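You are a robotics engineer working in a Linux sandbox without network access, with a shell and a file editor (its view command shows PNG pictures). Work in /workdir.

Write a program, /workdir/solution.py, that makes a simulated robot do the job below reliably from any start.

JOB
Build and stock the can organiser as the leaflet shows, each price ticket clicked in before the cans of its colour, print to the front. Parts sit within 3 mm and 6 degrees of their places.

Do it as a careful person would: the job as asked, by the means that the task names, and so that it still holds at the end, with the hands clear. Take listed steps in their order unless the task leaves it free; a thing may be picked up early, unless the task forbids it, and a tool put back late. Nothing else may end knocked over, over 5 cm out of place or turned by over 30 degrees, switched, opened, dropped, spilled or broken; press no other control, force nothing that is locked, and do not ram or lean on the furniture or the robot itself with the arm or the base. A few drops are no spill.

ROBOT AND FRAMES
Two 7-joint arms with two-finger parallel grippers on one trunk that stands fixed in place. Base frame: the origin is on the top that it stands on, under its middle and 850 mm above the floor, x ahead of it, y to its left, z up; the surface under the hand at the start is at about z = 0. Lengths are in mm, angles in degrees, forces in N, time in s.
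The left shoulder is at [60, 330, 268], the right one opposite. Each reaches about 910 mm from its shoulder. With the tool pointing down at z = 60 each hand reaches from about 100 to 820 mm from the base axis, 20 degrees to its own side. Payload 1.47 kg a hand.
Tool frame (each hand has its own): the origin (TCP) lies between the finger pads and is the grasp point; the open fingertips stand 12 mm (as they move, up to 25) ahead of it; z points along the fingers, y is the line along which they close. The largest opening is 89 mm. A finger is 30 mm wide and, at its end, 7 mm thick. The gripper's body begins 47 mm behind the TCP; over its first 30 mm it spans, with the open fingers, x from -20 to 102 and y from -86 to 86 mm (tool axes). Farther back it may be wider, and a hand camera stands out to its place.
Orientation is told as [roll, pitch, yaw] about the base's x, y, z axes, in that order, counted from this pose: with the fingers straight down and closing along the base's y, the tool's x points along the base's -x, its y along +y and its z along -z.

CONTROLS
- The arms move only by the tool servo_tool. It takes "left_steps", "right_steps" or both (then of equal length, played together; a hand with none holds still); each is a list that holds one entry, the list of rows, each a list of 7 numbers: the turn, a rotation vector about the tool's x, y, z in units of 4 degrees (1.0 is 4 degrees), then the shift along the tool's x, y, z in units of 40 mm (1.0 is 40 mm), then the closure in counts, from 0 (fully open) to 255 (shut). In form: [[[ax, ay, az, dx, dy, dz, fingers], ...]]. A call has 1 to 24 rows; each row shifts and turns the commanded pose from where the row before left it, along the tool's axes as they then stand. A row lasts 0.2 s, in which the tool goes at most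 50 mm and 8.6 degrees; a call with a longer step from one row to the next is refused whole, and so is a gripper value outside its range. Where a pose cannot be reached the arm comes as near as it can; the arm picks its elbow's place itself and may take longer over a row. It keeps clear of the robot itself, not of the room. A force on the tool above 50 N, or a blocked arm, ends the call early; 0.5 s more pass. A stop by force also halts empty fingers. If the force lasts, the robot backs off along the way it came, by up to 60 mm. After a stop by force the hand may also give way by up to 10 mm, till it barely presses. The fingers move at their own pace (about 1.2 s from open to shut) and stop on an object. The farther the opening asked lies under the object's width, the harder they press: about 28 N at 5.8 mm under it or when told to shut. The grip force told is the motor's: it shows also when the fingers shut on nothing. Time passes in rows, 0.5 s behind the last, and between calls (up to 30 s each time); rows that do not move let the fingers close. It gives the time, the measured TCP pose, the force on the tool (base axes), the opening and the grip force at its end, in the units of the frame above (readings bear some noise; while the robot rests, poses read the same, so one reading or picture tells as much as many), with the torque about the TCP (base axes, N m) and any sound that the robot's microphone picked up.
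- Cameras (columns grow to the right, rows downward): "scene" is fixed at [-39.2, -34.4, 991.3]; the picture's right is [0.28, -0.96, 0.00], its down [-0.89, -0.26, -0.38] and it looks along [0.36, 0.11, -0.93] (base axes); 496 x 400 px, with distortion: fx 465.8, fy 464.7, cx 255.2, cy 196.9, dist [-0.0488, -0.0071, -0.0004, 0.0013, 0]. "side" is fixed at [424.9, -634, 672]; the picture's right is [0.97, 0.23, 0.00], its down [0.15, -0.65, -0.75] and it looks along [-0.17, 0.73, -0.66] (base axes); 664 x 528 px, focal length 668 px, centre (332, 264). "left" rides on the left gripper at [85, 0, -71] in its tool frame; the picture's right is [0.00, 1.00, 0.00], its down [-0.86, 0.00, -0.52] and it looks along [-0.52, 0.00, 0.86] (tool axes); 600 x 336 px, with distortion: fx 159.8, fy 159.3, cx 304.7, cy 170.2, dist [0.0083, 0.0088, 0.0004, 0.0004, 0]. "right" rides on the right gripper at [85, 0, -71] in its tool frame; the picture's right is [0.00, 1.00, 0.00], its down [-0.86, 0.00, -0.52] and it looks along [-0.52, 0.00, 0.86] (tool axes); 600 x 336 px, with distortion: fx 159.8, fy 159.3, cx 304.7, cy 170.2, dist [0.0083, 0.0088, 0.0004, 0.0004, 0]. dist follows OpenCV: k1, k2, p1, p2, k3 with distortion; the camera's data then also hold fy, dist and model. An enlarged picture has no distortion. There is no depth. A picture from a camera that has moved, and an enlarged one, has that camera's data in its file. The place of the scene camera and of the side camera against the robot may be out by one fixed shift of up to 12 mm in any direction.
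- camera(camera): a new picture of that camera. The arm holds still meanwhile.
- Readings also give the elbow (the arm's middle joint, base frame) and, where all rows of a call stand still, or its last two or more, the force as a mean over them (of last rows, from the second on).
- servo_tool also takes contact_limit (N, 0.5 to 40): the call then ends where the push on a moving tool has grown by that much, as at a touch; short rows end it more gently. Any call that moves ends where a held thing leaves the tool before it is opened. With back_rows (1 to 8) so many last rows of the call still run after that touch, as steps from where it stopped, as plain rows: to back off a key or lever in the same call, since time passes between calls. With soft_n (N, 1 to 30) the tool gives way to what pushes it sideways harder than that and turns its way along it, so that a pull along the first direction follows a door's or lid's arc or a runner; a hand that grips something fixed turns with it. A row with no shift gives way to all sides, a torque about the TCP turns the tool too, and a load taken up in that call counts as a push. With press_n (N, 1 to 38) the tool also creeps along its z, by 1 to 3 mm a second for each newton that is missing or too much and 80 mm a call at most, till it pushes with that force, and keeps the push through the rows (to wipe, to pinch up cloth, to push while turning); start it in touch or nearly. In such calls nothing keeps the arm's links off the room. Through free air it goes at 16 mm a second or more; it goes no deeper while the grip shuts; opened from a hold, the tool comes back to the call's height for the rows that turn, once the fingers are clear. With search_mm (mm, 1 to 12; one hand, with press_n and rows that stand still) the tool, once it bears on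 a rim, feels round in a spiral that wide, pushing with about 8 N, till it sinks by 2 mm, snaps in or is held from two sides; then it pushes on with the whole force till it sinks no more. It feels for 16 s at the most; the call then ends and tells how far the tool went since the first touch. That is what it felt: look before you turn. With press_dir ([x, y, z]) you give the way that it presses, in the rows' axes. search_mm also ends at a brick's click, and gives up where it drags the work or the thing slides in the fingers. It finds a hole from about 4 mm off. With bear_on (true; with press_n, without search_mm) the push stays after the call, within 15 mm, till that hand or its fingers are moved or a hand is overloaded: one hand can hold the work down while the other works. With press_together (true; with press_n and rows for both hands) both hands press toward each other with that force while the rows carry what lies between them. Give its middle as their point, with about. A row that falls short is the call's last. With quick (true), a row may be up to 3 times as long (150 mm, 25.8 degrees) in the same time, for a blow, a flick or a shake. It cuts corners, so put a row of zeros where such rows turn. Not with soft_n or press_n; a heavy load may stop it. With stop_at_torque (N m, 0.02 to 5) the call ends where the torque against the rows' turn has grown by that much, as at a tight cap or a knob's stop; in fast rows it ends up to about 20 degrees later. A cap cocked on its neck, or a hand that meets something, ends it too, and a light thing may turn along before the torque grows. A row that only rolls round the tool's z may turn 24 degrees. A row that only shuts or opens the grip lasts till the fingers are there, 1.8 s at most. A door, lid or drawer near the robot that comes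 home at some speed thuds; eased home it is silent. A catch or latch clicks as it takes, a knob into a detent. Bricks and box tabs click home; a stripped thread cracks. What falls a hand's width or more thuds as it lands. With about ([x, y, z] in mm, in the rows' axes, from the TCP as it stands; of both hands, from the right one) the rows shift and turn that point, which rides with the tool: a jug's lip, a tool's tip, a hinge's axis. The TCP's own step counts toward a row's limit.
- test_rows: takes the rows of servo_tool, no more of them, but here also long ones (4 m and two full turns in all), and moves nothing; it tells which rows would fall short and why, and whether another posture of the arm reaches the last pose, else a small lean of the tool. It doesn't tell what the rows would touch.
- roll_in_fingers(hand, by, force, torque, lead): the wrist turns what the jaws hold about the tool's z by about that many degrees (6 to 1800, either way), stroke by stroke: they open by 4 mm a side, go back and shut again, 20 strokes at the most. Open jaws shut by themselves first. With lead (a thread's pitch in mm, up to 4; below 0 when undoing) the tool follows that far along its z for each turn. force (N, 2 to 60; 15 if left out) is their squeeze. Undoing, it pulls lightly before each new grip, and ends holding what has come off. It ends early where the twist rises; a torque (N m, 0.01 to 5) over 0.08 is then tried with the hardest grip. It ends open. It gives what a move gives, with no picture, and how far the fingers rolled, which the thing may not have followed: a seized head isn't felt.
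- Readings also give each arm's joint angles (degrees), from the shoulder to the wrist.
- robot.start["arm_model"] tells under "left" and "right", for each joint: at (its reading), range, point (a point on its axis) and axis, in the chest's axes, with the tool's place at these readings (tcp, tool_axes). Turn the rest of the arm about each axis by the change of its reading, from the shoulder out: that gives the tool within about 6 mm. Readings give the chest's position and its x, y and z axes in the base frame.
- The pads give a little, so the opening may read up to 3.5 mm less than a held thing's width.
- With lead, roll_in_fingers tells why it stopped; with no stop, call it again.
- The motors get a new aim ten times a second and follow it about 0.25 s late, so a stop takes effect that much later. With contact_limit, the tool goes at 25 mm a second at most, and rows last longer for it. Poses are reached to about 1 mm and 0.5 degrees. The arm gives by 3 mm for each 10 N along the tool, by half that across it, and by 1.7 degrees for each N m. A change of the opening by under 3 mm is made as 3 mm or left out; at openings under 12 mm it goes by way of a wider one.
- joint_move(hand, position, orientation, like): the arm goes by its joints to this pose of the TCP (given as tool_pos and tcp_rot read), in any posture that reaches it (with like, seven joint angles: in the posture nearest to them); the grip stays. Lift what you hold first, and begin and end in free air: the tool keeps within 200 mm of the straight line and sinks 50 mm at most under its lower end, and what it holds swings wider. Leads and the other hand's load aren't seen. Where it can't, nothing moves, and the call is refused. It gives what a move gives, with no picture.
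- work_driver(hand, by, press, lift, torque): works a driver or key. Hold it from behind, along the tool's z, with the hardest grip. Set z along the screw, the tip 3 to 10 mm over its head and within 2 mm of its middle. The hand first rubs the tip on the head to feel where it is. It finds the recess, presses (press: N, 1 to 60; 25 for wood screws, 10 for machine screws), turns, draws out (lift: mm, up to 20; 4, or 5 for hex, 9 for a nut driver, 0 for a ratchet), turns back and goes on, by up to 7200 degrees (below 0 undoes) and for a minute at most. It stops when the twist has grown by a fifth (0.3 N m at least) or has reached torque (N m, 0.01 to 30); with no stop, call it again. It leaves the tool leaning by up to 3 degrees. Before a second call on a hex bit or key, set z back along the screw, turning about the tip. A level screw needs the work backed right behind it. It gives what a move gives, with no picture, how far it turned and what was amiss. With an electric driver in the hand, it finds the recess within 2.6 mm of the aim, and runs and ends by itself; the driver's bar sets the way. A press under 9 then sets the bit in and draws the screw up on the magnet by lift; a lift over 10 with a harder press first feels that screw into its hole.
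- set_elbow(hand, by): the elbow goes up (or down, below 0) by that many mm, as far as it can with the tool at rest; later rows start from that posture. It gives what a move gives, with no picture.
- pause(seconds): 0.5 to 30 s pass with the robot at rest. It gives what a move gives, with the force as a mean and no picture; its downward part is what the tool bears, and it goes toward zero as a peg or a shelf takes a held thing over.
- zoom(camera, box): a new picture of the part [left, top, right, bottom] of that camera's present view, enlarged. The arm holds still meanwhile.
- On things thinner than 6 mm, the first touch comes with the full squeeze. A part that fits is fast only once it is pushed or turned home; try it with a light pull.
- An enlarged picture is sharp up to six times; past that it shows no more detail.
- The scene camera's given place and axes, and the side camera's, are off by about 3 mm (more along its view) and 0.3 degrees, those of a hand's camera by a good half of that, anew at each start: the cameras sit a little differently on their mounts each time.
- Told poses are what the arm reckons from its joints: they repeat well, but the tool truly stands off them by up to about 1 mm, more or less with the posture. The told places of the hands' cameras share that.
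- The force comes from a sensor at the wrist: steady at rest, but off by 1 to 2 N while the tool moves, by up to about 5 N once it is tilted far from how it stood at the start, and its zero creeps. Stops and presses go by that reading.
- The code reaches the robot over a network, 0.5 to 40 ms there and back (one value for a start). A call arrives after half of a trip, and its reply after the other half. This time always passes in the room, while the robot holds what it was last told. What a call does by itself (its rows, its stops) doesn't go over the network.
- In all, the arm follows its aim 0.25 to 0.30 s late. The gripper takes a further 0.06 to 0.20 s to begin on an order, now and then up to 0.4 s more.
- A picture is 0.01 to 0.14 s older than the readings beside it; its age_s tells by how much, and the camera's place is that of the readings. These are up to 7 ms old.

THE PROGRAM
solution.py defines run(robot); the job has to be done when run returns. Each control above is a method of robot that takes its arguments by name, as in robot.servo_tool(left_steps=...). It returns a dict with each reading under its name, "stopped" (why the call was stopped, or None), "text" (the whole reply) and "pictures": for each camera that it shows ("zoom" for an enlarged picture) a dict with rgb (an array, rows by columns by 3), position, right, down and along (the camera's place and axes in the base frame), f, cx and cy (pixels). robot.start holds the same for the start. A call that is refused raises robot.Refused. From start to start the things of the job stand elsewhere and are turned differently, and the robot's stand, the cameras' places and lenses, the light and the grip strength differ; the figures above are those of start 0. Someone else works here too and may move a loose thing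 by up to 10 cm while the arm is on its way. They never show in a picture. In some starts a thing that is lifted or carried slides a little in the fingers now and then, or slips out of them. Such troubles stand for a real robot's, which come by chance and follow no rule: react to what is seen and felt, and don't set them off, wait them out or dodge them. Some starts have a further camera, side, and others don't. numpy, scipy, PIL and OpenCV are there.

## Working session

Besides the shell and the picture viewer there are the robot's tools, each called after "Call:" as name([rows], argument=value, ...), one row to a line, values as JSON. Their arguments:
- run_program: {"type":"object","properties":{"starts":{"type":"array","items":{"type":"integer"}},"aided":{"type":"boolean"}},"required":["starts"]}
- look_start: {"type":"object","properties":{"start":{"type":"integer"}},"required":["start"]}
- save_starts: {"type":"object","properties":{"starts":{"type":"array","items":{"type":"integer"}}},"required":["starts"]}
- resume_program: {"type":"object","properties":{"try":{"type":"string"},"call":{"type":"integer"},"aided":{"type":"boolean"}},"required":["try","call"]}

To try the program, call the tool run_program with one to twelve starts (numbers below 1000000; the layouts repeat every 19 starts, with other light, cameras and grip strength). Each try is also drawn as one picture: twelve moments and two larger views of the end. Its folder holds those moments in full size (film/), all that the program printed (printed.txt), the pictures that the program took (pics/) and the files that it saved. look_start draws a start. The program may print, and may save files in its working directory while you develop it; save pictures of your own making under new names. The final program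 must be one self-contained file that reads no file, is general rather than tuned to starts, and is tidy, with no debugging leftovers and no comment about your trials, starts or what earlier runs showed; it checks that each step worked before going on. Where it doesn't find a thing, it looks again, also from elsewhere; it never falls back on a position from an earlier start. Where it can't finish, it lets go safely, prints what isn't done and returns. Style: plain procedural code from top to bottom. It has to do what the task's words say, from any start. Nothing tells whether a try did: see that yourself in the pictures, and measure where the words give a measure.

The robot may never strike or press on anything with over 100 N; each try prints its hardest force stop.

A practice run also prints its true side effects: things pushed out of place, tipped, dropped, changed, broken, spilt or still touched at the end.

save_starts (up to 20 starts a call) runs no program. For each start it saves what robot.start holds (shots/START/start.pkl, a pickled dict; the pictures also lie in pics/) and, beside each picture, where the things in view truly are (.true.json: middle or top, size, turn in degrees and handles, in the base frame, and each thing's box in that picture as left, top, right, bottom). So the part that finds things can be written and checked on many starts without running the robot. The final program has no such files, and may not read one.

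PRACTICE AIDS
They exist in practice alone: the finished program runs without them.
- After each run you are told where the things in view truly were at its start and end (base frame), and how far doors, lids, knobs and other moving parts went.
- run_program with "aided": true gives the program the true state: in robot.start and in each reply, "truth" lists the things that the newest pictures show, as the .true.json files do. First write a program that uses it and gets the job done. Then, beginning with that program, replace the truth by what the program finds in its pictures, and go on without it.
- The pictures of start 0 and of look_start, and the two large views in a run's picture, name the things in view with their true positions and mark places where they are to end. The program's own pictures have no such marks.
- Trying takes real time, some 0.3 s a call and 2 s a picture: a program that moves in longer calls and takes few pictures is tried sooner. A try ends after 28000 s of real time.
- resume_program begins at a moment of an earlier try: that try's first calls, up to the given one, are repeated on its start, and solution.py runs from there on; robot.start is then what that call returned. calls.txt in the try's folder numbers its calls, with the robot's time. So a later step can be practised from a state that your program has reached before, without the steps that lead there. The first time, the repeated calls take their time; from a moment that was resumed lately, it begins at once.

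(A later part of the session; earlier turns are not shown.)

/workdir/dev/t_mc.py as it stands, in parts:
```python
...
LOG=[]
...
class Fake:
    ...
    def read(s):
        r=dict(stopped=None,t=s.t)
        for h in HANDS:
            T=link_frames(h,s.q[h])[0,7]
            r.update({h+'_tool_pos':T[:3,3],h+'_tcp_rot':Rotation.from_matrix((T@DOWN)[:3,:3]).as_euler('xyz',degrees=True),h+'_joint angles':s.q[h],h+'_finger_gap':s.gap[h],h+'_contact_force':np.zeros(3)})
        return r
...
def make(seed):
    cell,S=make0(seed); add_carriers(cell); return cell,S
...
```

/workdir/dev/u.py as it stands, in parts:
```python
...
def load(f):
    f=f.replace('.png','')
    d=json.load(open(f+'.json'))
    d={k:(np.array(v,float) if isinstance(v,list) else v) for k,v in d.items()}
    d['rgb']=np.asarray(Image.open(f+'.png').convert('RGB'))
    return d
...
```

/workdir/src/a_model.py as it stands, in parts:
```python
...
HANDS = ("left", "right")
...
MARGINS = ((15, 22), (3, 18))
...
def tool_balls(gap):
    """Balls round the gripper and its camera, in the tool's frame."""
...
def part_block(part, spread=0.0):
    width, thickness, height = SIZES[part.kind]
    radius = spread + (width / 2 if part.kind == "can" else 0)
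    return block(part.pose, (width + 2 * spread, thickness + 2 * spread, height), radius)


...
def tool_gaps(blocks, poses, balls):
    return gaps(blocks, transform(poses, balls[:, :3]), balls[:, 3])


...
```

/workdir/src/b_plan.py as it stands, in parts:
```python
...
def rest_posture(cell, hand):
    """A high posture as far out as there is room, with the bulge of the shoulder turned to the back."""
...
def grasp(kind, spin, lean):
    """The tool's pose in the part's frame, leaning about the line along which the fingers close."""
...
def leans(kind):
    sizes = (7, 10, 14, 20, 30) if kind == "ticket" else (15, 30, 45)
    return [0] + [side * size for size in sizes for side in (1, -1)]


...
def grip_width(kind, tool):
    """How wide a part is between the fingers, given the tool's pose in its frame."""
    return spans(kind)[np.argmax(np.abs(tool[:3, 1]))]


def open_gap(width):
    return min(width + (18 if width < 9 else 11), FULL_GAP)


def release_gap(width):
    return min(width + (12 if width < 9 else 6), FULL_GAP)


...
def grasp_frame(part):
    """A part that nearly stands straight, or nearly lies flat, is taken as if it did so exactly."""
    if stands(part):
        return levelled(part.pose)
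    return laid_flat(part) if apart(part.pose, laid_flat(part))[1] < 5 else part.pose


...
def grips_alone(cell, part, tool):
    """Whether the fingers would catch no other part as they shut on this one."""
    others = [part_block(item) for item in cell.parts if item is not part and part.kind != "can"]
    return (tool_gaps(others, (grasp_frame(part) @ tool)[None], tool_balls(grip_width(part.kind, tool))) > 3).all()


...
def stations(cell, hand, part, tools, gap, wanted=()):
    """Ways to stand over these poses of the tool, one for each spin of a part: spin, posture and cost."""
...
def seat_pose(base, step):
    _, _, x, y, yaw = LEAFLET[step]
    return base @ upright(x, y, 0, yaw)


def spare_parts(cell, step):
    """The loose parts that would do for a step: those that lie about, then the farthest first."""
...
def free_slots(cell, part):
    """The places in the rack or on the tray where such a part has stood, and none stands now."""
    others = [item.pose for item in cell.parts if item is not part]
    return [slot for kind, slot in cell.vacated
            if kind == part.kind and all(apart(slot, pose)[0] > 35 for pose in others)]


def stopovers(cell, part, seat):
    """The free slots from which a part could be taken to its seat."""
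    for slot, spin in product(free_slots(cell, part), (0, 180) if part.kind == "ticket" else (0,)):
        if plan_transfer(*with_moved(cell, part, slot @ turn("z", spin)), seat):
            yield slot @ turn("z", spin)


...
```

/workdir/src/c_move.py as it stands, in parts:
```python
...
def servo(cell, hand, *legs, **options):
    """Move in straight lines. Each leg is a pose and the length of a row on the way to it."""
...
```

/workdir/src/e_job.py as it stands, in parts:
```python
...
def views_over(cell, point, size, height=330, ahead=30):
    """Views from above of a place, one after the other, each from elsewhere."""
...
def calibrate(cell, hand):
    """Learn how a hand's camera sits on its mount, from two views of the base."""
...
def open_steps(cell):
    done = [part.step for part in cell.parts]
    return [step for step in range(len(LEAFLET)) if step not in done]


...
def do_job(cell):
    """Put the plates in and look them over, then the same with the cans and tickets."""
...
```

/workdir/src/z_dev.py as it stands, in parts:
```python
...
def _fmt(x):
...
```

```bash
cd /workdir && cat dev/t_mc.py && cat src/a_model.py
```

```text
# kinematic dry run of the job logic on random layouts: t_mc.py first last
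import sys,glob,pickle,time,traceback
import numpy as np
exec(''.join(open(f).read() for f in sorted(glob.glob('/workdir/src/[a-e]_*.py'))))
_d=open('/workdir/src/z_dev.py').read(); exec(_d[:_d.index('def log(')])
LOG=[]
def log(cell,*items,verbose=False): LOG.append(' '.join(_fmt(x) for x in items))
def truth(*a): return ''
START=pickle.load(open('/workdir/shots/0/start.pkl','rb'))
class Fake:
    class Refused(Exception): pass
    def __init__(s):
        s.q={h:np.array(START[h+'_joint angles'],float) for h in HANDS}; s.gap={h:88.7 for h in HANDS}; s.t=0; s.min={h:0 for h in HANDS}
        s.start={**START,**s.read()}
    def read(s):
        r=dict(stopped=None,t=s.t)
        for h in HANDS:
            T=link_frames(h,s.q[h])[0,7]
            r.update({h+'_tool_pos':T[:3,3],h+'_tcp_rot':Rotation.from_matrix((T@DOWN)[:3,:3]).as_euler('xyz',degrees=True),h+'_joint angles':s.q[h],h+'_finger_gap':s.gap[h],h+'_contact_force':np.zeros(3)})
        return r
    def joint_move(s,hand,position,orientation,like):
        s.t+=np.abs(s.q[hand]-like).max()/45+.5; s.q[hand]=np.array(like); return s.read()
    def pause(s,seconds): return s.read()
    def servo_tool(s,left_steps=None,right_steps=None,**k):
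        h='left' if left_steps else 'right'; T=link_frames(h,s.q[h])[0,7]
        for row in (left_steps or right_steps)[0]:
            T=T@nudge([*np.multiply(row[3:6],40),*np.multiply(row[:3],4)]); s.t+=.2
            s.q[h]=np.clip(follow(h,[s.q[h]],T,3)[0][0],JOINT_LOW,JOINT_HIGH)
            g=FULL_GAP-row[6]*GAP_PER_COUNT
            if g>s.min[h]: s.min[h]=0
            s.gap[h]=max(g,s.min[h])
        s.t+=.5
        return s.read()
def shut_on(cell,hand,width):
    cell.robot.min[hand]=width; set_fingers(cell,hand,0); return True
def insert(cell,hand,seat,click):
    return come_down(cell,hand,seat@inverse(cell.held[hand].in_hand),36,0) is not None
def see_part(cell,part):
    if part.step is not None and part.kind=='can' and not hasattr(part,'y0'): part.y0=round(float(wrapped(yaw_of(part.pose)-yaw_of(cell.base))))
    if part.step is not None: part.pose=seat_pose(cell.base,part.step)@shift(*RNG.normal(0,0.75 if part.kind=='can' else .3,2))@turn('z',RNG.normal(0,.3))
    return True
def see_base(cell): return True
def look(*a): return SimpleNamespace(calibrated=True)
def fit_base(cell,view,pose,*a): return pose,1
def camera_correction(*a): return np.eye(4)
def measure_part(view,part): return part.pose
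def make(seed):
    cell,S=make0(seed); add_carriers(cell); return cell,S
def add_carriers(cell):
    T=np.array([p.pose for p in cell.parts if p.kind=='ticket'])
    cell.carriers={'rack':upright(*cell.anchor,yaw_of([p.pose for p in cell.parts if p.kind=='divider'][0])),'tray':upright(*np.median(T[:,:2,3],0),0,np.median(yaw_of(T))+90)@shift(100)}
def make0(seed):
    global RNG
    r=RNG=np.random.default_rng(seed); cell=new_cell(Fake())
    if seed>=1900:
        k,anchor,base,parts=pickle.load(open('/workdir/v/layouts.pkl','rb'))[seed%19]
        J=shift(*r.uniform(-6,6,2)); J2=shift(*r.uniform(-2,2,2))@J; a=shift(*anchor); J=J@a@turn('z',r.uniform(-.5,.5))@inverse(a)
        cell.anchor=transform(J,[anchor])[0]; cell.base=J2@base; cell.parts=[new_part(k,c,(J if k in PLATES else J2)@p) for k,c,p in parts]
        return cell,seed%19
    S=np.array([r.choice([0,0,50]),r.choice([0,50,100,150,200,200])])
    rack=upright(*(S+(308,307)+r.uniform(-1,1,2)*(15,12)),16,r.uniform(-5,5))
    cell.anchor=rack[:3,3]*(1,1,0)
    cell.parts=[new_part(k,c,rack@upright(x,y,0,yaw)) for k,c,x,y,yaw in RACK_SLOTS]
    yaw=r.choice([0,0,0,90,-90,180])+r.uniform(-1,1)*r.choice([5,14])
    cell.base=upright(*(S+(r.uniform(190,340),r.uniform(35,72))),18,yaw)
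    tray=upright(*(S+(300,-207)+r.uniform(-1,1,2)*(12,8)),16,r.uniform(-5,5))
    for c,x,y in (('black',-20,-72),('black',80,72),('orange',-20,72),('orange',80,0),('blue',-20,0),('blue',80,-72)):
        j=r.uniform(-17,17,2)*(r.random()<.3)*(y>0); j[1]=abs(j[1])
        cell.parts.append(new_part('can',c,tray@upright(x+j[0],y+j[1],0,r.uniform(-180,180))))
    for c,y in (('blue',72),('black',0),('orange',-72)): cell.parts.append(new_part('ticket',c,tray@upright(-100,y,0,-90)))
    return cell,S
if __name__=='__main__':
  for seed in (range(int(sys.argv[1]),int(sys.argv[2])) if len(sys.argv)==3 else [int(sys.argv[1])]):
    cell,S=make(seed); LOG.clear(); t0=time.time(); b0=cell.base; res='ok'
    try:
        raised = cell.aim["right"].copy(); raised[[0, 2], 3] = 380, 370; servo(cell,'right',(raised,45))
        cell.rest={h:rest_posture(cell,h) for h in HANDS}
        calibrate(cell,'right'); n=len(list(islice(views_over(cell,cell.anchor+(-10,-514,66),(270,270,0)),2))); calibrate(cell,'left')
        if n<2 or len(cell.corrections)<2: res='SURVEY %d %s'%(n,list(cell.corrections))
        do_job(cell)
        for p in cell.parts:
            if p.kind=='tall stop':
                p.pose=seat_pose(cell.base,p.step)@turn('x',-5)
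                if not push_upright(cell,p): LOG.append('NO PUSH %d %s'%(p.step,np.allclose(p.pose,seat_pose(cell.base,p.step))))
    except RuntimeError as e: res='FAIL %s step %s'%(e,open_steps(cell)[:1])
    except Exception: res='CRASH '+traceback.format_exc()
    notes=[l[:40] for l in LOG if any(w in l for w in('NO ','SHORT','FAILED','HANDED','fallen'))]
    costs=[float(l.split('cost ')[1].split()[0]) for l in LOG if ' cost ' in l]
    print(seed,res,'S',S,'base',_fmt(b0),'slid %.0f'%(cell.base[0,3]-b0[0,3]),'x%d'%sum('slid (' in l for l in LOG),'maxcost %.0f'%max(costs or [0]),'stopovers',sum(' cost ' in l and l.endswith('>') for l in LOG),'t %.0f cpu %.0f'%(cell.robot.t,time.time()-t0),[p.y0 for p in cell.parts if getattr(p,'y0',0)],notes[:4],flush=True)
    if len(sys.argv)==2: print('\n'.join(l for l in LOG if not any(w in l for w in('reached','let go','check','load'))))
"""Build and stock the can organiser.

The hand cameras find the rack, the base, the cans and the tickets by fitting their outlines. Then the
leaflet's steps are done in order: each part is measured, gripped, carried, put in by feel and checked.
Parts that slip out are looked for and picked up again; parts that lean or stand aside are righted.

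Lengths are in mm and angles in degrees. A pose is a 4 x 4 matrix in the robot's base frame.
A part's own frame lies in the middle of its body's lower face, x along its width and z up.
"""
from functools import lru_cache
from itertools import islice, product
from types import SimpleNamespace

import cv2
import numpy as np
from scipy.ndimage import gaussian_filter
from scipy.optimize import least_squares
from scipy.spatial.distance import cdist
from scipy.spatial.transform import Rotation

HANDS = ("left", "right")
PLATES = ("tall stop", "low stop", "divider")

# Width, thickness and height of each body, the cut at its top corners, and where its tabs are.
SIZES = {"tall stop": (52, 4, 75), "low stop": (52, 4, 40), "divider": (140, 4, 55),
         "ticket": (47.8, 7.4, 30), "can": (53, 53, 111)}
CORNER_CUTS = {"tall stop": 8, "low stop": 8, "divider": 15, "ticket": 1}
TABS = {"tall stop": (0,), "low stop": (0,), "divider": (-40, 40), "ticket": (0,), "can": ()}
TAB_WIDTH, TAB_DEPTH = 24, 10
SLOT_SIZE = (24.6, 4.6)
# A ticket's label: corners. A can's rim: radii. Its pull tab: size and middle.
LABEL = np.array([(-20.1, -3.7, 2.8), (-20.1, -3.7, 23.4), (20.1, -3.7, 23.4), (20.1, -3.7, 2.8)])
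RIM_RADII = (21, 21.4, 21.8, 22.2, 22.6)
PULL_TAB = ((13.4, 24), (0, -6.2, 108.7))
# Weights on red, green and blue that make a thing of each colour stand out from grey.
TINTS = {"red": (1, -0.5, -0.5), "green": (-0.7, 1, -0.3), "blue": (-0.8, 0, 0.8),
         "orange": (0.7, 0, -0.7), "white": (0.33, 0.33, 0.33), "black": (-0.33, -0.33, -0.33)}

# The organiser's base: x runs from its front edge to the back, y to the left.
BASE_SIZE = (190, 226, 18)
LANES = {"black": 66, "orange": 0, "blue": -66}
TOLERANCE = 3
# The leaflet's steps in order: kind of part, colour, and x, y and yaw of its place on the base.
LEAFLET = (
    [("tall stop", "red", 62, y, -90) for y in (0, -66, 66)]
    + [("low stop", "green", -54, y, -90) for y in (-66, 0, 66)]
    + [("divider", "white", 8, y, 0) for y in (-99, -33, 33, 99)]
    + [("can", colour, 31.5, LANES[colour], 0) for colour in ("orange", "blue", "black")]
    + [("can", colour, -23.6, LANES[colour], 0) for colour in ("orange", "blue", "black")]
    + [("ticket", colour, -80, LANES[colour], -90) for colour in ("blue", "orange", "black")])

# The rack that the plates come in, and the tray with the cans and tickets.
CARRIER_TOP = 16
CARRIER_SIZE = (262, 222)
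TRAY_FROM_RACK = (-10, -514, 0)
RACK_SLOTS = ([("tall stop", "red", -58, y, -90) for y in (-72, 0, 72)]
              + [("low stop", "green", -103, y, -90) for y in (-72, 0, 72)]
              + [("divider", "white", 47, y, 0) for y in (-84, -28, 28, 84)])
TICKET_ROW, TICKET_PITCH = -100, 72

# Furniture and goods to keep clear of, as two corners of a box, counted from the rack's middle.
KEEP_OUT = [
    ((-148, 183, 0), (400, 253, 1000)),      # side frame of the shelf
    ((-198, 173, 0), (-143, 273, 180)),      # packets that hang on it
    ((-800, 305, 0), (400, 400, 1000)),      # curtain
    ((322, -1200, 0), (420, 253, 1000)),     # back rail and wall
    ((-5, -1200, 0), (330, -665, 280)),      # bottles
    ((-125, -1200, 0), (0, -720, 135)),      # other cans
    ((147, -505, 0), (330, 0, 60)),          # the leaning leaflet, in steps
    ((175, -505, 0), (330, 0, 130)),
    ((210, -505, 0), (330, 0, 200)),
    ((245, -505, 0), (330, 0, 275))]
# Room to leave to the furniture and to the idle arm: as wanted, and at the least.
MARGINS = ((15, 22), (3, 18))

# The arms: shoulder, step from each joint to the next, joint ranges, and capsules round the links
# of the left arm (link, two ends in that link's frame, radius). The right arm is its mirror image.
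SHOULDERS = {"left": (60, 330, 268), "right": (60, -330, 268)}
JOINT_STEPS = [(0, 0, 0), (0, 0, 0), (0, 0, 293), (52.5, 0, 0), (-77.5, 0, 342.5), (0, 0, 0),
               (-76, 0, 97)]
TOOL_LENGTH = 149.9
JOINT_LOW = np.array([-170, -110, -150, 15, -130, -60, -171])
JOINT_HIGH = np.array([170, 110, 150, 176, 130, 150, 171])
# A posture in which the arm is at ease, and how far each joint may be from it where the hands meet.
EASY_JOINTS = np.array([35, -5, -15, 110, 0, 70, 0])
EASY_SPAN = np.array([75, 45, 80, 48, 100, 52, 160])
LINK_CAPSULES = [
    (0, (0, 0, -100), (0, 0, 0), 50), (0, (0, 10, 0), (0, -50, 0), 50),
    (1, (0, -85, 0), (0, -85, 90), 52), (1, (0, -85, 100), (0, 0, 130), 50),
    (1, (0, 0, 130), (0, 0, 200), 48),
    (2, (0, 0, -93), (52, 0, 0), 48), (2, (52, 0, 0), (52, 30, 0), 48),
    (3, (0, 75, 0), (-67, 70, 57), 48), (3, (-77, 70, 67), (-77, 0, 77), 46),
    (3, (-77, 0, 77), (-77, 0, 177), 46),
    (4, (0, 0, -165), (0, 55, -75), 40), (4, (0, 55, -75), (0, 70, 0), 34),
    (5, (0, 40, 0), (0, -10, 0), 40), (5, (0, 0, 0), (-76, 0, 5), 42),
    (5, (-76, 0, -5), (-76, 0, 95), 42)]

# The grippers.
FULL_GAP, GAP_PER_COUNT, SHUT = 88.7, 0.348, 255
FINGER_WIDTH = 30
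# How far a held part may have slid down in the fingers.
SAG = 20


# ---------------------------------------------------------------------------------------------
# Poses

def shift(x=0.0, y=0.0, z=0.0):
    pose = np.eye(4)
    pose[:3, 3] = x, y, z
    return pose


def turn(axis, degrees):
    pose = np.eye(4)
    pose[:3, :3] = Rotation.from_euler(axis, degrees, degrees=True).as_matrix()
    return pose


def upright(x, y, z, yaw=0.0):
    return shift(x, y, z) @ turn("z", yaw)


def nudge(values):
    """The pose for a shift (three numbers) and a rotation vector in degrees (three more)."""
    pose = shift(*values[:3])
    pose[:3, :3] = Rotation.from_rotvec(np.radians(values[3:6])).as_matrix()
    return pose


def inverse(pose):
    return np.linalg.inv(pose)


def transform(pose, points):
    """Points carried by a pose, or by each of a stack of poses."""
    rotation = np.swapaxes(pose[..., :3, :3], -1, -2)
    return np.asarray(points, float) @ rotation + pose[..., None, :3, 3]


def yaw_of(pose):
    return np.degrees(np.arctan2(pose[..., 1, 0], pose[..., 0, 0]))


def wrapped(degrees):
    return (np.asarray(degrees) + 180) % 360 - 180


def unit(vectors):
    return vectors / np.linalg.norm(vectors, axis=-1, keepdims=True)


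def tilt_of(pose):
    return np.degrees(np.arccos(np.clip(pose[2, 2], -1, 1)))


def levelled(pose):
    return upright(*pose[:3, 3], yaw_of(pose))


def apart(a, b):
    """Distance and angle between two poses."""
    angle = Rotation.from_matrix(a[:3, :3].T @ b[:3, :3]).magnitude()
    return np.linalg.norm(a[:3, 3] - b[:3, 3]), np.degrees(angle)


DOWN = turn("y", 180)


# ---------------------------------------------------------------------------------------------
# Kinematics

def link_frames(hand, joints):
    """Poses of the seven links and the tool, for each row of joint angles."""
    angles = np.radians(np.atleast_2d(joints))
    frame, frames = shift(*SHOULDERS[hand]), []
    for i, step in enumerate(JOINT_STEPS):
        a, b = (2, 0) if i % 2 else (0, 1) if hand == "right" else (1, 0)
        link = np.tile(shift(*step), (len(angles), 1, 1))
        link[:, a, a] = link[:, b, b] = np.cos(angles[:, i])
        link[:, b, a] = np.sin(angles[:, i])
        link[:, a, b] = -link[:, b, a]
        frame = frame @ link
        frames.append(frame)
    frames.append(frame @ shift(z=TOOL_LENGTH) @ np.diag([-1, -1, 1, 1]))
    return np.stack(frames, 1)


def follow(hand, joints, goals, rounds):
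    """Bring each posture to its goal pose by least joint motion, as the servo does.

    Returns the joint angles, whether the goal was reached, and how far from singular the arm is.
    """
    joints = np.array(joints, float)
    lever, side = 300.0, 1 if hand == "right" else -1
    for _ in range(rounds + 1):
        frames = link_frames(hand, joints)
        tool = frames[:, 7]
        axes = side * frames[:, :7, :3, 2]
        axes[:, 1::2] = frames[:, 1:7:2, :3, 1]
        arms = (tool[:, None, :3, 3] - frames[:, :7, :3, 3]) / lever
        jacobian = np.concatenate([np.cross(axes, arms), axes], 2)
        twist = Rotation.from_matrix(goals[..., :3, :3] @ np.swapaxes(tool[:, :3, :3], 1, 2))
        error = np.c_[(goals[..., :3, 3] - tool[:, :3, 3]) / lever, twist.as_rotvec()]
        square = np.swapaxes(jacobian, 1, 2) @ jacobian
        step = (jacobian @ np.linalg.solve(square + 1e-3 * np.eye(6), error[..., None]))[..., 0]
        joints += np.degrees(step / np.maximum(1, 2 * np.abs(step).max(1, keepdims=True)))
    agility = np.sqrt(np.abs(np.linalg.eigvalsh(square)[:, 0]))
    return joints, np.abs(error).max(1) < 2e-3, agility


def in_range(joints):
    return ((joints > JOINT_LOW) & (joints < JOINT_HIGH)).all(-1)


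def solve_arm(hand, seeds, goals):
    """Postures near the seeds that reach the goals, and whether they do so within the joints' ranges."""
    spins = yaw_of(inverse(link_frames(hand, seeds)[:, 7]) @ goals)
    seeds = seeds + np.outer(spins if hand == "right" else -spins, np.eye(7)[6])
    joints, reached, _ = follow(hand, seeds, goals, 18)
    return wrapped(joints), reached & in_range(wrapped(joints))


def postures(hand, goal, count=28):
    """Joint angles that reach a pose, with the elbow in many different places."""
    rng = np.random.default_rng(0)
    wrist = transform(goal, [(0, 0, -240)])[0] - SHOULDERS[hand]
    heading = np.degrees(np.arctan2(wrist[1], wrist[0])) * (1 if hand == "right" else -1)
    swing = np.linspace(-110, 110, count)
    seeds = np.tile([heading, 0, 0, 115, 0, 70, 0], (count, 1)).astype(float)
    seeds[:, 0] += swing
    seeds[:, 1] += rng.uniform(-50, 40, count)
    seeds[:, 2] -= swing * rng.uniform(0.3, 1.1, count)
    joints, reached = solve_arm(hand, seeds, goal)
    return joints[reached]


# ---------------------------------------------------------------------------------------------
# Clearance: the robot is a set of balls, everything else a set of boxes and upright cylinders

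@lru_cache(None)
def ball_row(start, end, radius, spacing):
    count = int(np.ceil(np.linalg.norm(np.subtract(end, start)) / spacing)) + 1
    return np.c_[np.linspace(start, end, count), np.full(count, radius)]


def link_balls(hand, frames, links=range(6)):
    """Centres and radii of the balls round these links, for each posture."""
    mirror = (1, 1 if hand == "left" else -1, 1)
    rows = [(link, ball_row(start, end, radius, 40))
            for link, start, end, radius in LINK_CAPSULES if link in links]
    centres = [transform(frames[:, link], balls[:, :3] * mirror) for link, balls in rows]
    return np.concatenate(centres, 1), np.concatenate([balls[:, 3] for _, balls in rows])


def fingertip(gap):
    """How far the fingertips stand ahead of the TCP at this opening."""
    return 24.5 - 12.5 * (max(gap - 25, 0) / 64) ** 2


@lru_cache(None)
def tool_balls(gap):
    """Balls round the gripper and its camera, in the tool's frame."""
    tip, half = fingertip(gap), gap / 2
    rows = [ball_row((0, -34, -66), (0, 34, -66), 19, 17),
            ball_row((0, -26, -90), (0, 26, -90), 27, 26),
            ball_row((0, -14, -120), (0, 14, -120), 38, 28),
            ball_row((0, 0, -150), (0, 0, -200), 42, 50),
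            ball_row((-42, 0, -93), (-42, 0, -106), 16, 13),
            ball_row((40, 0, -100), (78, 0, -88), 14, 19),
            ball_row((88, 0, -78), (97, 0, -84), 17, 10)]
    for side in (-1, 1):
        pad, rib = side * (half + 3.3), side * (half + 8.5)
        for z in (tip - 3.3, tip - 13, tip - 24):
            rows.append(ball_row((-12.7, pad, z), (12.7, pad, z), 3.3, 6.5))
        for z in (tip - 11, tip - 22):
            rows.append(ball_row((-5, rib, z), (5, rib, z), 4, 10))
        rows.append(ball_row((0, side * (half + 8), -24), (0, side * (34 + 0.43 * gap), -45), 15, 14))
    return np.concatenate(rows)


def body_balls(gap):
    """Balls round the gripper and its camera, without the fingers."""
    return tool_balls(gap)[tool_balls(gap)[:, 3] > 10]


def profile(kind):
    """The corners round the face of a plate or ticket, with its tabs."""
    half, height, cut = SIZES[kind][0] / 2, SIZES[kind][2], CORNER_CUTS[kind]
    corners = [(half, 0), (half, height - cut), (half - cut, height),
               (cut - half, height), (-half, height - cut), (-half, 0)]
    for tab in TABS[kind]:
        left, right = tab - TAB_WIDTH / 2, tab + TAB_WIDTH / 2
        corners += [(left, 0), (left, -TAB_DEPTH), (right, -TAB_DEPTH), (right, 0)]
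    return np.insert(np.array(corners, float), 1, 0, axis=1)


def load_balls(kind, in_hand):
    """Balls round a held part, in the tool's frame."""
    if kind == "can":
        foot = [(20 * np.cos(angle), 20 * np.sin(angle), 6, 6.5) for angle in np.radians(range(0, 360, 45))]
        balls = np.r_[foot, ball_row((0, 0, 27), (0, 0, 80), 26.5, 27)] - (0, 0, SAG, 0)
    else:
        end, low = SIZES[kind][0] / 2 - 4, 4 - TAB_DEPTH - SAG
        balls = np.r_[ball_row((-end, 0, low), (end, 0, low), 4, 15), np.insert(profile(kind)[:6], 3, 2, axis=1)]
    return np.c_[transform(in_hand, balls[:, :3]), balls[:, 3]]


def block(pose, size, radius=0.0):
    """An obstacle that stands on a pose, with its upright edges rounded by the radius."""
    half = np.array(size, float) / 2
    centre = pose @ shift(z=half[2])
    return SimpleNamespace(inward=inverse(centre), half=half - (radius, radius, 0), radius=radius,
                           middle=centre[:3, 3], extent=np.abs(centre[:3, :3]) @ half)


def box(low, high):
    middle = np.add(low, high) / 2
    return block(shift(middle[0], middle[1], low[2]), np.subtract(high, low))


def part_block(part, spread=0.0):
    width, thickness, height = SIZES[part.kind]
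    radius = spread + (width / 2 if part.kind == "can" else 0)
    return block(part.pose, (width + 2 * spread, thickness + 2 * spread, height), radius)


def stand_blocks():
    """The table top, the camera mast with its foot, and the arms' pedestals with the room kept round them."""
    found = [box((-900, -1500, -100), (1200, 1500, 0)),
             box((-110, -28, 0), (65, 28, 105)), block(shift(), (92, 92, 95), 46),
             block(shift(12, -4, 100) @ turn("y", -15.3), (70, 70, 900), 35)]
    for x, y, _ in SHOULDERS.values():
        found += [block(shift(x, y), (150, 150, 168), 75), block(shift(x, y), (170, 170, 30), 85)]
    return found


def furniture_blocks(cell, margin=0):
    return [box(cell.anchor + low - margin, cell.anchor + high + margin)
            for low, high in KEEP_OUT if cell.anchor is not None]


def obstacles(cell, without=None, spread=0.0):
    """The robot's stand, the furniture and the things of the job, as far as they are known."""
    found = stand_blocks() + furniture_blocks(cell, cell.margins[0])
    found += [block(pose, (*CARRIER_SIZE, CARRIER_TOP - 2)) for pose in cell.carriers.values()]
    if cell.base is not None:
        found.append(block(cell.base @ shift(z=-BASE_SIZE[2]), BASE_SIZE))
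    return found + [part_block(part, spread) for part in cell.parts if part is not without]


def is_over(carrier, point):
    return (np.abs(transform(inverse(carrier), [point])[0, :2]) < np.divide(CARRIER_SIZE, 2)).all()


def gaps(blocks, centres, radii):
    """For each set of balls, its gap to each of the obstacles, up to 60 mm."""
    found = np.full((len(centres), len(blocks)), 60.0)
    low, high = (centres - radii[:, None]).min((0, 1)), (centres + radii[:, None]).max((0, 1))
    for i, item in enumerate(blocks):
        if (np.abs(np.clip(item.middle, low, high) - item.middle) - item.extent).max() > 60:
            continue
        x, y, z = (np.abs(transform(item.inward, centres.reshape(-1, 3))) - item.half).T
        flat = (np.sqrt(np.maximum(x, 0) ** 2 + np.maximum(y, 0) ** 2)
                + np.minimum(np.maximum(x, y), 0) - item.radius)
        gap = np.sqrt(np.maximum(flat, 0) ** 2 + np.maximum(z, 0) ** 2) + np.minimum(np.maximum(flat, z), 0)
        found[:, i] = np.minimum((gap.reshape(len(centres), -1) - radii).min(1), 60)
    return found


def tool_gaps(blocks, poses, balls):
    return gaps(blocks, transform(poses, balls[:, :3]), balls[:, 3])


def arm_gaps(blocks, hand, joints, idle):
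    """For each posture, the arm's gaps to the obstacles, to its own shoulder and to the idle arm."""
    frames = link_frames(hand, joints)
    centres, radii = link_balls(hand, frames, range(1, 6))
    body = body_balls(50)
    whole = np.concatenate([centres, transform(frames[:, 7], body[:, :3])], 1)
    sizes = np.r_[radii, body[:, 3]]
    other_arm = (cdist(whole.reshape(-1, 3), idle[:, :3]) - idle[:, 3]).min(1).reshape(len(whole), -1)
    shoulder, shoulder_radii = link_balls(hand, frames, (0, 1))
    wrist = len(link_balls(hand, frames[:1], (1, 2, 3))[1]) + 2
    own = np.linalg.norm(whole[:, wrist:, None] - shoulder[:, None], axis=3) - shoulder_radii
    return np.c_[gaps(blocks, centres, radii), (own.min(2) - sizes[wrist:]).min(1) - 10,
                 (other_arm - sizes).min(1)]


def arm_as_balls(cell, hand, joints):
    """An idle arm as balls, with the room that the robot keeps round it."""
    frames = link_frames(hand, joints)
    centres, radii = link_balls(hand, frames)
    balls = body_balls(FULL_GAP)
    centres = np.r_[centres[0], transform(frames[0, 7], balls[:, :3])]
    return np.c_[centres, np.r_[radii, balls[:, 3]] + cell.margins[1]]
```

```bash
cd /workdir && export OMP_NUM_THREADS=1 OPENBLAS_NUM_THREADS=1 && cat > /tmp/dbg.py <<'EOF'
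import sys
sys.argv=['x']
__name__='m'
exec(open('/workdir/dev/t_mc.py').read())
cell,S=make(1900)
raised = cell.aim["right"].copy(); raised[[0, 2], 3] = 380, 370; servo(cell,'right',(raised,45))
cell.rest={h:rest_posture(cell,h) for h in HANDS}
calibrate(cell,'right'); n=len(list(islice(views_over(cell,cell.anchor+(-10,-514,66),(270,270,0)),2))); calibrate(cell,'left')
try: do_job(cell)
except RuntimeError as e: print(e)
print('\n'.join(l[:150] for l in LOG if ' cost ' in l or 'slide' in l))
r=cell.robot; cell.robot=None
pickle.dump((cell,r.q),open('/tmp/c1900.pkl','wb'))
step=open_steps(cell)[0]; seat=seat_pose(cell.base,step); part=spare_parts(cell,step)[0]
print(_fmt(part.pose),_fmt(seat))
for m in MARGINS:
  cell.margins=m
  for lean in leans('ticket'):
    G=np.array([grasp('ticket',s,lean) for s in (0,180)])
    w=grip_width('ticket',G[0])
    print(m,lean,[grips_alone(cell,part,g) for g in G],{h:(sorted(set(stations(cell,h,part,seat@G,release_gap(w))[:,0])),sorted(set(stations(cell,h,part,grasp_frame(part)@G,open_gap(w))[:,0]))) for h in HANDS})
for s in free_slots(cell,part): print('slot',_fmt(s))
print([_fmt(s) for s in stopovers(cell,part,seat)])
EOF
python3 /tmp/dbg.py 2>&1 | cut -c1-220; diff src_bak_034/b_plan.py src/b_plan.py | head -80
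```

```text
no hand can bring a orange ticket to its place
0 tall stop red right lean 15 cost 10.9 None
1 tall stop red right lean 0 cost 4.5 None
2 tall stop red right lean 0 cost 6.8 None
   slide 0 inf
   slide 25 inf
   slide -25 inf
   slide 45 inf
   slide -45 inf
   slide 70 inf
   slide 100 inf
   slide 130 inf
3 low stop green right lean 45 cost 24.7 None
4 low stop green right lean 0 cost 2.9 None
5 low stop green right lean -15 cost 15.6 None
6 divider white left lean 0 cost 10.3 None
7 divider white left lean 0 cost 9.3 None
8 divider white left lean 0 cost 7.7 None
9 divider white left lean 0 cost 1.0 None
   slide 0 inf
   slide 25 inf
   slide -25 inf
   slide 45 inf
   slide -45 inf
   slide 70 inf
   slide 100 inf
   slide 130 inf
10 can orange right lean 0 cost 8.6 None
11 can blue right lean 0 cost 3.8 None
12 can black left lean 0 cost 9.5 None
13 can orange left lean 0 cost 3.4 None
14 can blue left lean 0 cost 13.3 None
15 can black right lean 0 cost 12.6 None
16 ticket blue right lean 0 cost 5.7 None
<200.4 -275.6 16.0|-86.5> <204.6 57.2 18.0|-89.4>
(15, 22) 0 [np.False_, np.False_] {'left': ([np.float64(0.0)], [np.float64(180.0)]), 'right': ([np.float64(0.0)], [])}
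(15, 22) 7 [np.False_, np.False_] {'left': ([np.float64(0.0), np.float64(180.0)], []), 'right': ([np.float64(0.0), np.float64(180.0)], [])}
(15, 22) -7 [np.False_, np.False_] {'left': ([np.float64(0.0)], [np.float64(180.0)]), 'right': ([np.float64(0.0)], [])}
(15, 22) 10 [np.False_, np.False_] {'left': ([np.float64(180.0)], []), 'right': ([np.float64(180.0)], [])}
(15, 22) -10 [np.False_, np.False_] {'left': ([np.float64(0.0)], [np.float64(180.0)]), 'right': ([np.float64(0.0)], [])}
(15, 22) 14 [np.False_, np.False_] {'left': ([np.float64(180.0)], []), 'right': ([np.float64(180.0)], [])}
(15, 22) -14 [np.False_, np.False_] {'left': ([np.float64(0.0)], [np.float64(180.0)]), 'right': ([np.float64(0.0)], [])}
(15, 22) 20 [np.False_, np.False_] {'left': ([np.float64(180.0)], []), 'right': ([np.float64(180.0)], [np.float64(0.0)])}
(15, 22) -20 [np.False_, np.False_] {'left': ([np.float64(0.0)], [np.float64(180.0)]), 'right': ([np.float64(0.0)], [np.float64(180.0)])}
(15, 22) 30 [np.False_, np.False_] {'left': ([np.float64(180.0)], [np.float64(0.0)]), 'right': ([np.float64(180.0)], [np.float64(0.0)])}
(15, 22) -30 [np.False_, np.False_] {'left': ([np.float64(0.0)], [np.float64(180.0)]), 'right': ([np.float64(0.0)], [np.float64(180.0)])}
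(3, 18) 0 [np.False_, np.False_] {'left': ([np.float64(0.0)], [np.float64(180.0)]), 'right': ([np.float64(0.0)], [])}
(3, 18) 7 [np.False_, np.False_] {'left': ([np.float64(0.0), np.float64(180.0)], []), 'right': ([np.float64(0.0), np.float64(180.0)], [])}
(3, 18) -7 [np.False_, np.False_] {'left': ([np.float64(0.0)], [np.float64(180.0)]), 'right': ([np.float64(0.0)], [])}
(3, 18) 10 [np.False_, np.False_] {'left': ([np.float64(180.0)], []), 'right': ([np.float64(180.0)], [])}
(3, 18) -10 [np.False_, np.False_] {'left': ([np.float64(0.0)], [np.float64(180.0)]), 'right': ([np.float64(0.0)], [])}
(3, 18) 14 [np.False_, np.False_] {'left': ([np.float64(180.0)], []), 'right': ([np.float64(180.0)], [])}
(3, 18) -14 [np.False_, np.False_] {'left': ([np.float64(0.0)], [np.float64(180.0)]), 'right': ([np.float64(0.0)], [])}
(3, 18) 20 [np.False_, np.False_] {'left': ([np.float64(180.0)], []), 'right': ([np.float64(180.0)], [np.float64(0.0)])}
(3, 18) -20 [np.False_, np.False_] {'left': ([np.float64(0.0)], [np.float64(180.0)]), 'right': ([np.float64(0.0)], [np.float64(180.0)])}
(3, 18) 30 [np.False_, np.False_] {'left': ([np.float64(180.0)], [np.float64(0.0)]), 'right': ([np.float64(180.0)], [np.float64(0.0)])}
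(3, 18) -30 [np.False_, np.False_] {'left': ([np.float64(0.0)], [np.float64(180.0)]), 'right': ([np.float64(0.0)], [np.float64(180.0)])}
slot <192.8 -132.3 16.0|-86.2>
['<192.8 -132.3 16.0|-86.2>', '<192.8 -132.3 16.0|93.8>']
126,128c126,128
<     levels, spins = ([height / 2], (0, 180)) if kind == "divider" else ((3, 15, height - 12), (90, -90))
<     depths = (thickness / 2, 10)
<     for z, face, spin, lean, depth in product(levels, (90, -90), spins, (0, 15, -15, 35, -35), depths):
---
>     pinches = [(height - spans(kind)[2] / 2, spin) for spin in (0, 180)]
>     pinches += product((3, 15, height - 12), (90, -90)) if width < FULL_GAP else ()
>     for (z, spin), face, lean, depth in product(pinches, (90, -90), (0, 15, -15, 35, -35), (thickness / 2, 10)):
130c130,131
<         found.append((by_fingertips(tips, lean, grip_width(kind, tips)), abs(lean) / depth + 12 - depth / 2))
---
>         span = grip_width(kind, tips)
>         found.append((by_fingertips(tips, lean, span), abs(lean) / depth + 12 - depth / 2 + max(span - 75, 0)))
135a137,141
> def spans(kind):
>     """The sizes of a part through its middle, with the tab if it has one there."""
>     return np.add(SIZES[kind], (0, 0, TAB_DEPTH * (0 in TABS[kind])))
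> 
> 
138c144
<     return SIZES[kind][np.argmax(np.abs(tool[:3, 1]))]
---
>     return spans(kind)[np.argmax(np.abs(tool[:3, 1]))]
142c148
<     return width + (18 if width < 9 else 11)
---
>     return min(width + (18 if width < 9 else 11), FULL_GAP)
146c152
<     return width + (12 if width < 9 else 6)
---
>     return min(width + (12 if width < 9 else 6), FULL_GAP)
198a205,210
> def grips_alone(cell, part, tool):
>     """Whether the fingers would catch no other part as they shut on this one."""
>     others = [part_block(item) for item in cell.parts if item is not part and part.kind != "can"]
>     return (tool_gaps(others, (grasp_frame(part) @ tool)[None], tool_balls(grip_width(part.kind, tool))) > 3).all()
> 
> 
230,231c242,244
< def new_plan(part, hand, tool, posture, cost, path=None):
<     return SimpleNamespace(part=part, hand=hand, grasp=tool, posture=posture, cost=cost, path=path, stopover=None)
---
> def new_plan(part, hand, tool, posture, cost):
>     return SimpleNamespace(part=part, hand=hand, grasp=tool, posture=posture, cost=cost,
>                            stroke=None, stopover=None)
242c255
<             if best and best.cost < effort + 9:
---
>             if best and best.cost < effort + 9 or not all(grips_alone(cell, part, tool) for tool in grasps[:2]):
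317c330,331
<         if tilt < 62 and room_for(blocks + [floor], (pose @ tool)[None], gap)[0] > 0.5:
---
>         fits = tilt < 62 and room_for(blocks + [floor], (pose @ tool)[None], gap)[0] > 0.5
>         if fits and grips_alone(cell, part, tool):
336,337c350
<     on_table = transform(part.pose, balls[:, :3])[:, 2].max() < CARRIER_TOP
<     blocks = obstacles(cell, part)[1:] + carrier_blocks(cell) * int(on_table)
---
>     blocks = obstacles(cell, part)[1:]
343c356
<     allowed = np.minimum(room[spots.index((0, 0))] - 1, 3)
---
>     allowed = np.minimum(room[spots.index((0, 0))] - 4, 2 if cell.margins == MARGINS[0] else -3)
356,357c369,383
< def plan_press(cell, part, path):
<     """Choose the hand, its pose and the posture for drawing a fallen part along a path, or None."""
---
> def pushing(part, path):
>     """The stroke that pushes a fallen part along the start of a path, from the ground behind it."""
>     move, middle = np.array(path[:6][-1]), middle_of(part)
>     way = unit(move)
>     rim = transform(part.pose, edge_points(profile(part.kind), part.colour, 2)[:, :3])
>     rim = rim[np.abs((rim - middle)[:, :2] @ (way[1], -way[0])) < 10]
>     rear = rim[np.argmin(rim[:, :2] @ way)]
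>     start = middle[:2] + way * ((rear - middle)[:2] @ way - 22)
>     points = [(*start, level + 1.5) for level in (0, CARRIER_TOP, BASE_SIZE[2]) if level < rear[2]]
>     return SimpleNamespace(starts=[(point, point[2]) for point in points], press=0,
>                            path=np.linspace((0, 0), move + 12 * way, 7))
> 
> 
```

```bash
cd /workdir && export OMP_NUM_THREADS=1 OPENBLAS_NUM_THREADS=1 && cat > /tmp/dbg2.py <<'EOF'
import sys
sys.argv=['x']
__name__='m'
exec(open('/workdir/dev/t_mc.py').read())
cell,q=pickle.load(open('/tmp/c1900.pkl','rb'))
step=open_steps(cell)[0]; seat=seat_pose(cell.base,step); part=spare_parts(cell,step)[0]
tool=grasp('ticket',0,0); B=tool_balls(47.8)
for it in cell.parts:
    if it is part: continue
    g=[tool_gaps([part_block(it)],(grasp_frame(part)@tool)[None],b[None])[0,0] for b in B]
    if min(g)<20: print(it.kind,it.colour,_fmt(it.pose),[(np.round(B[i],1).tolist(),round(g[i],1)) for i in np.argsort(g)[:4]])
print(_fmt(part.pose))
EOF
python3 /tmp/dbg2.py 2>&1 | cut -c1-260
```

```text
ticket black <209.2 -278.6 16.0|-86.3> [([-12.7, -27.2, 19.6, 3.3], np.float64(-3.5)), ([-12.7, -27.2, 9.9, 3.3], np.float64(-1.2)), ([-6.4, -27.2, 19.6, 3.3], np.float64(-0.7)), ([-6.4, -27.2, 9.9, 3.3], np.float64(0.1))]
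<200.4 -275.6 16.0|-86.5>
```

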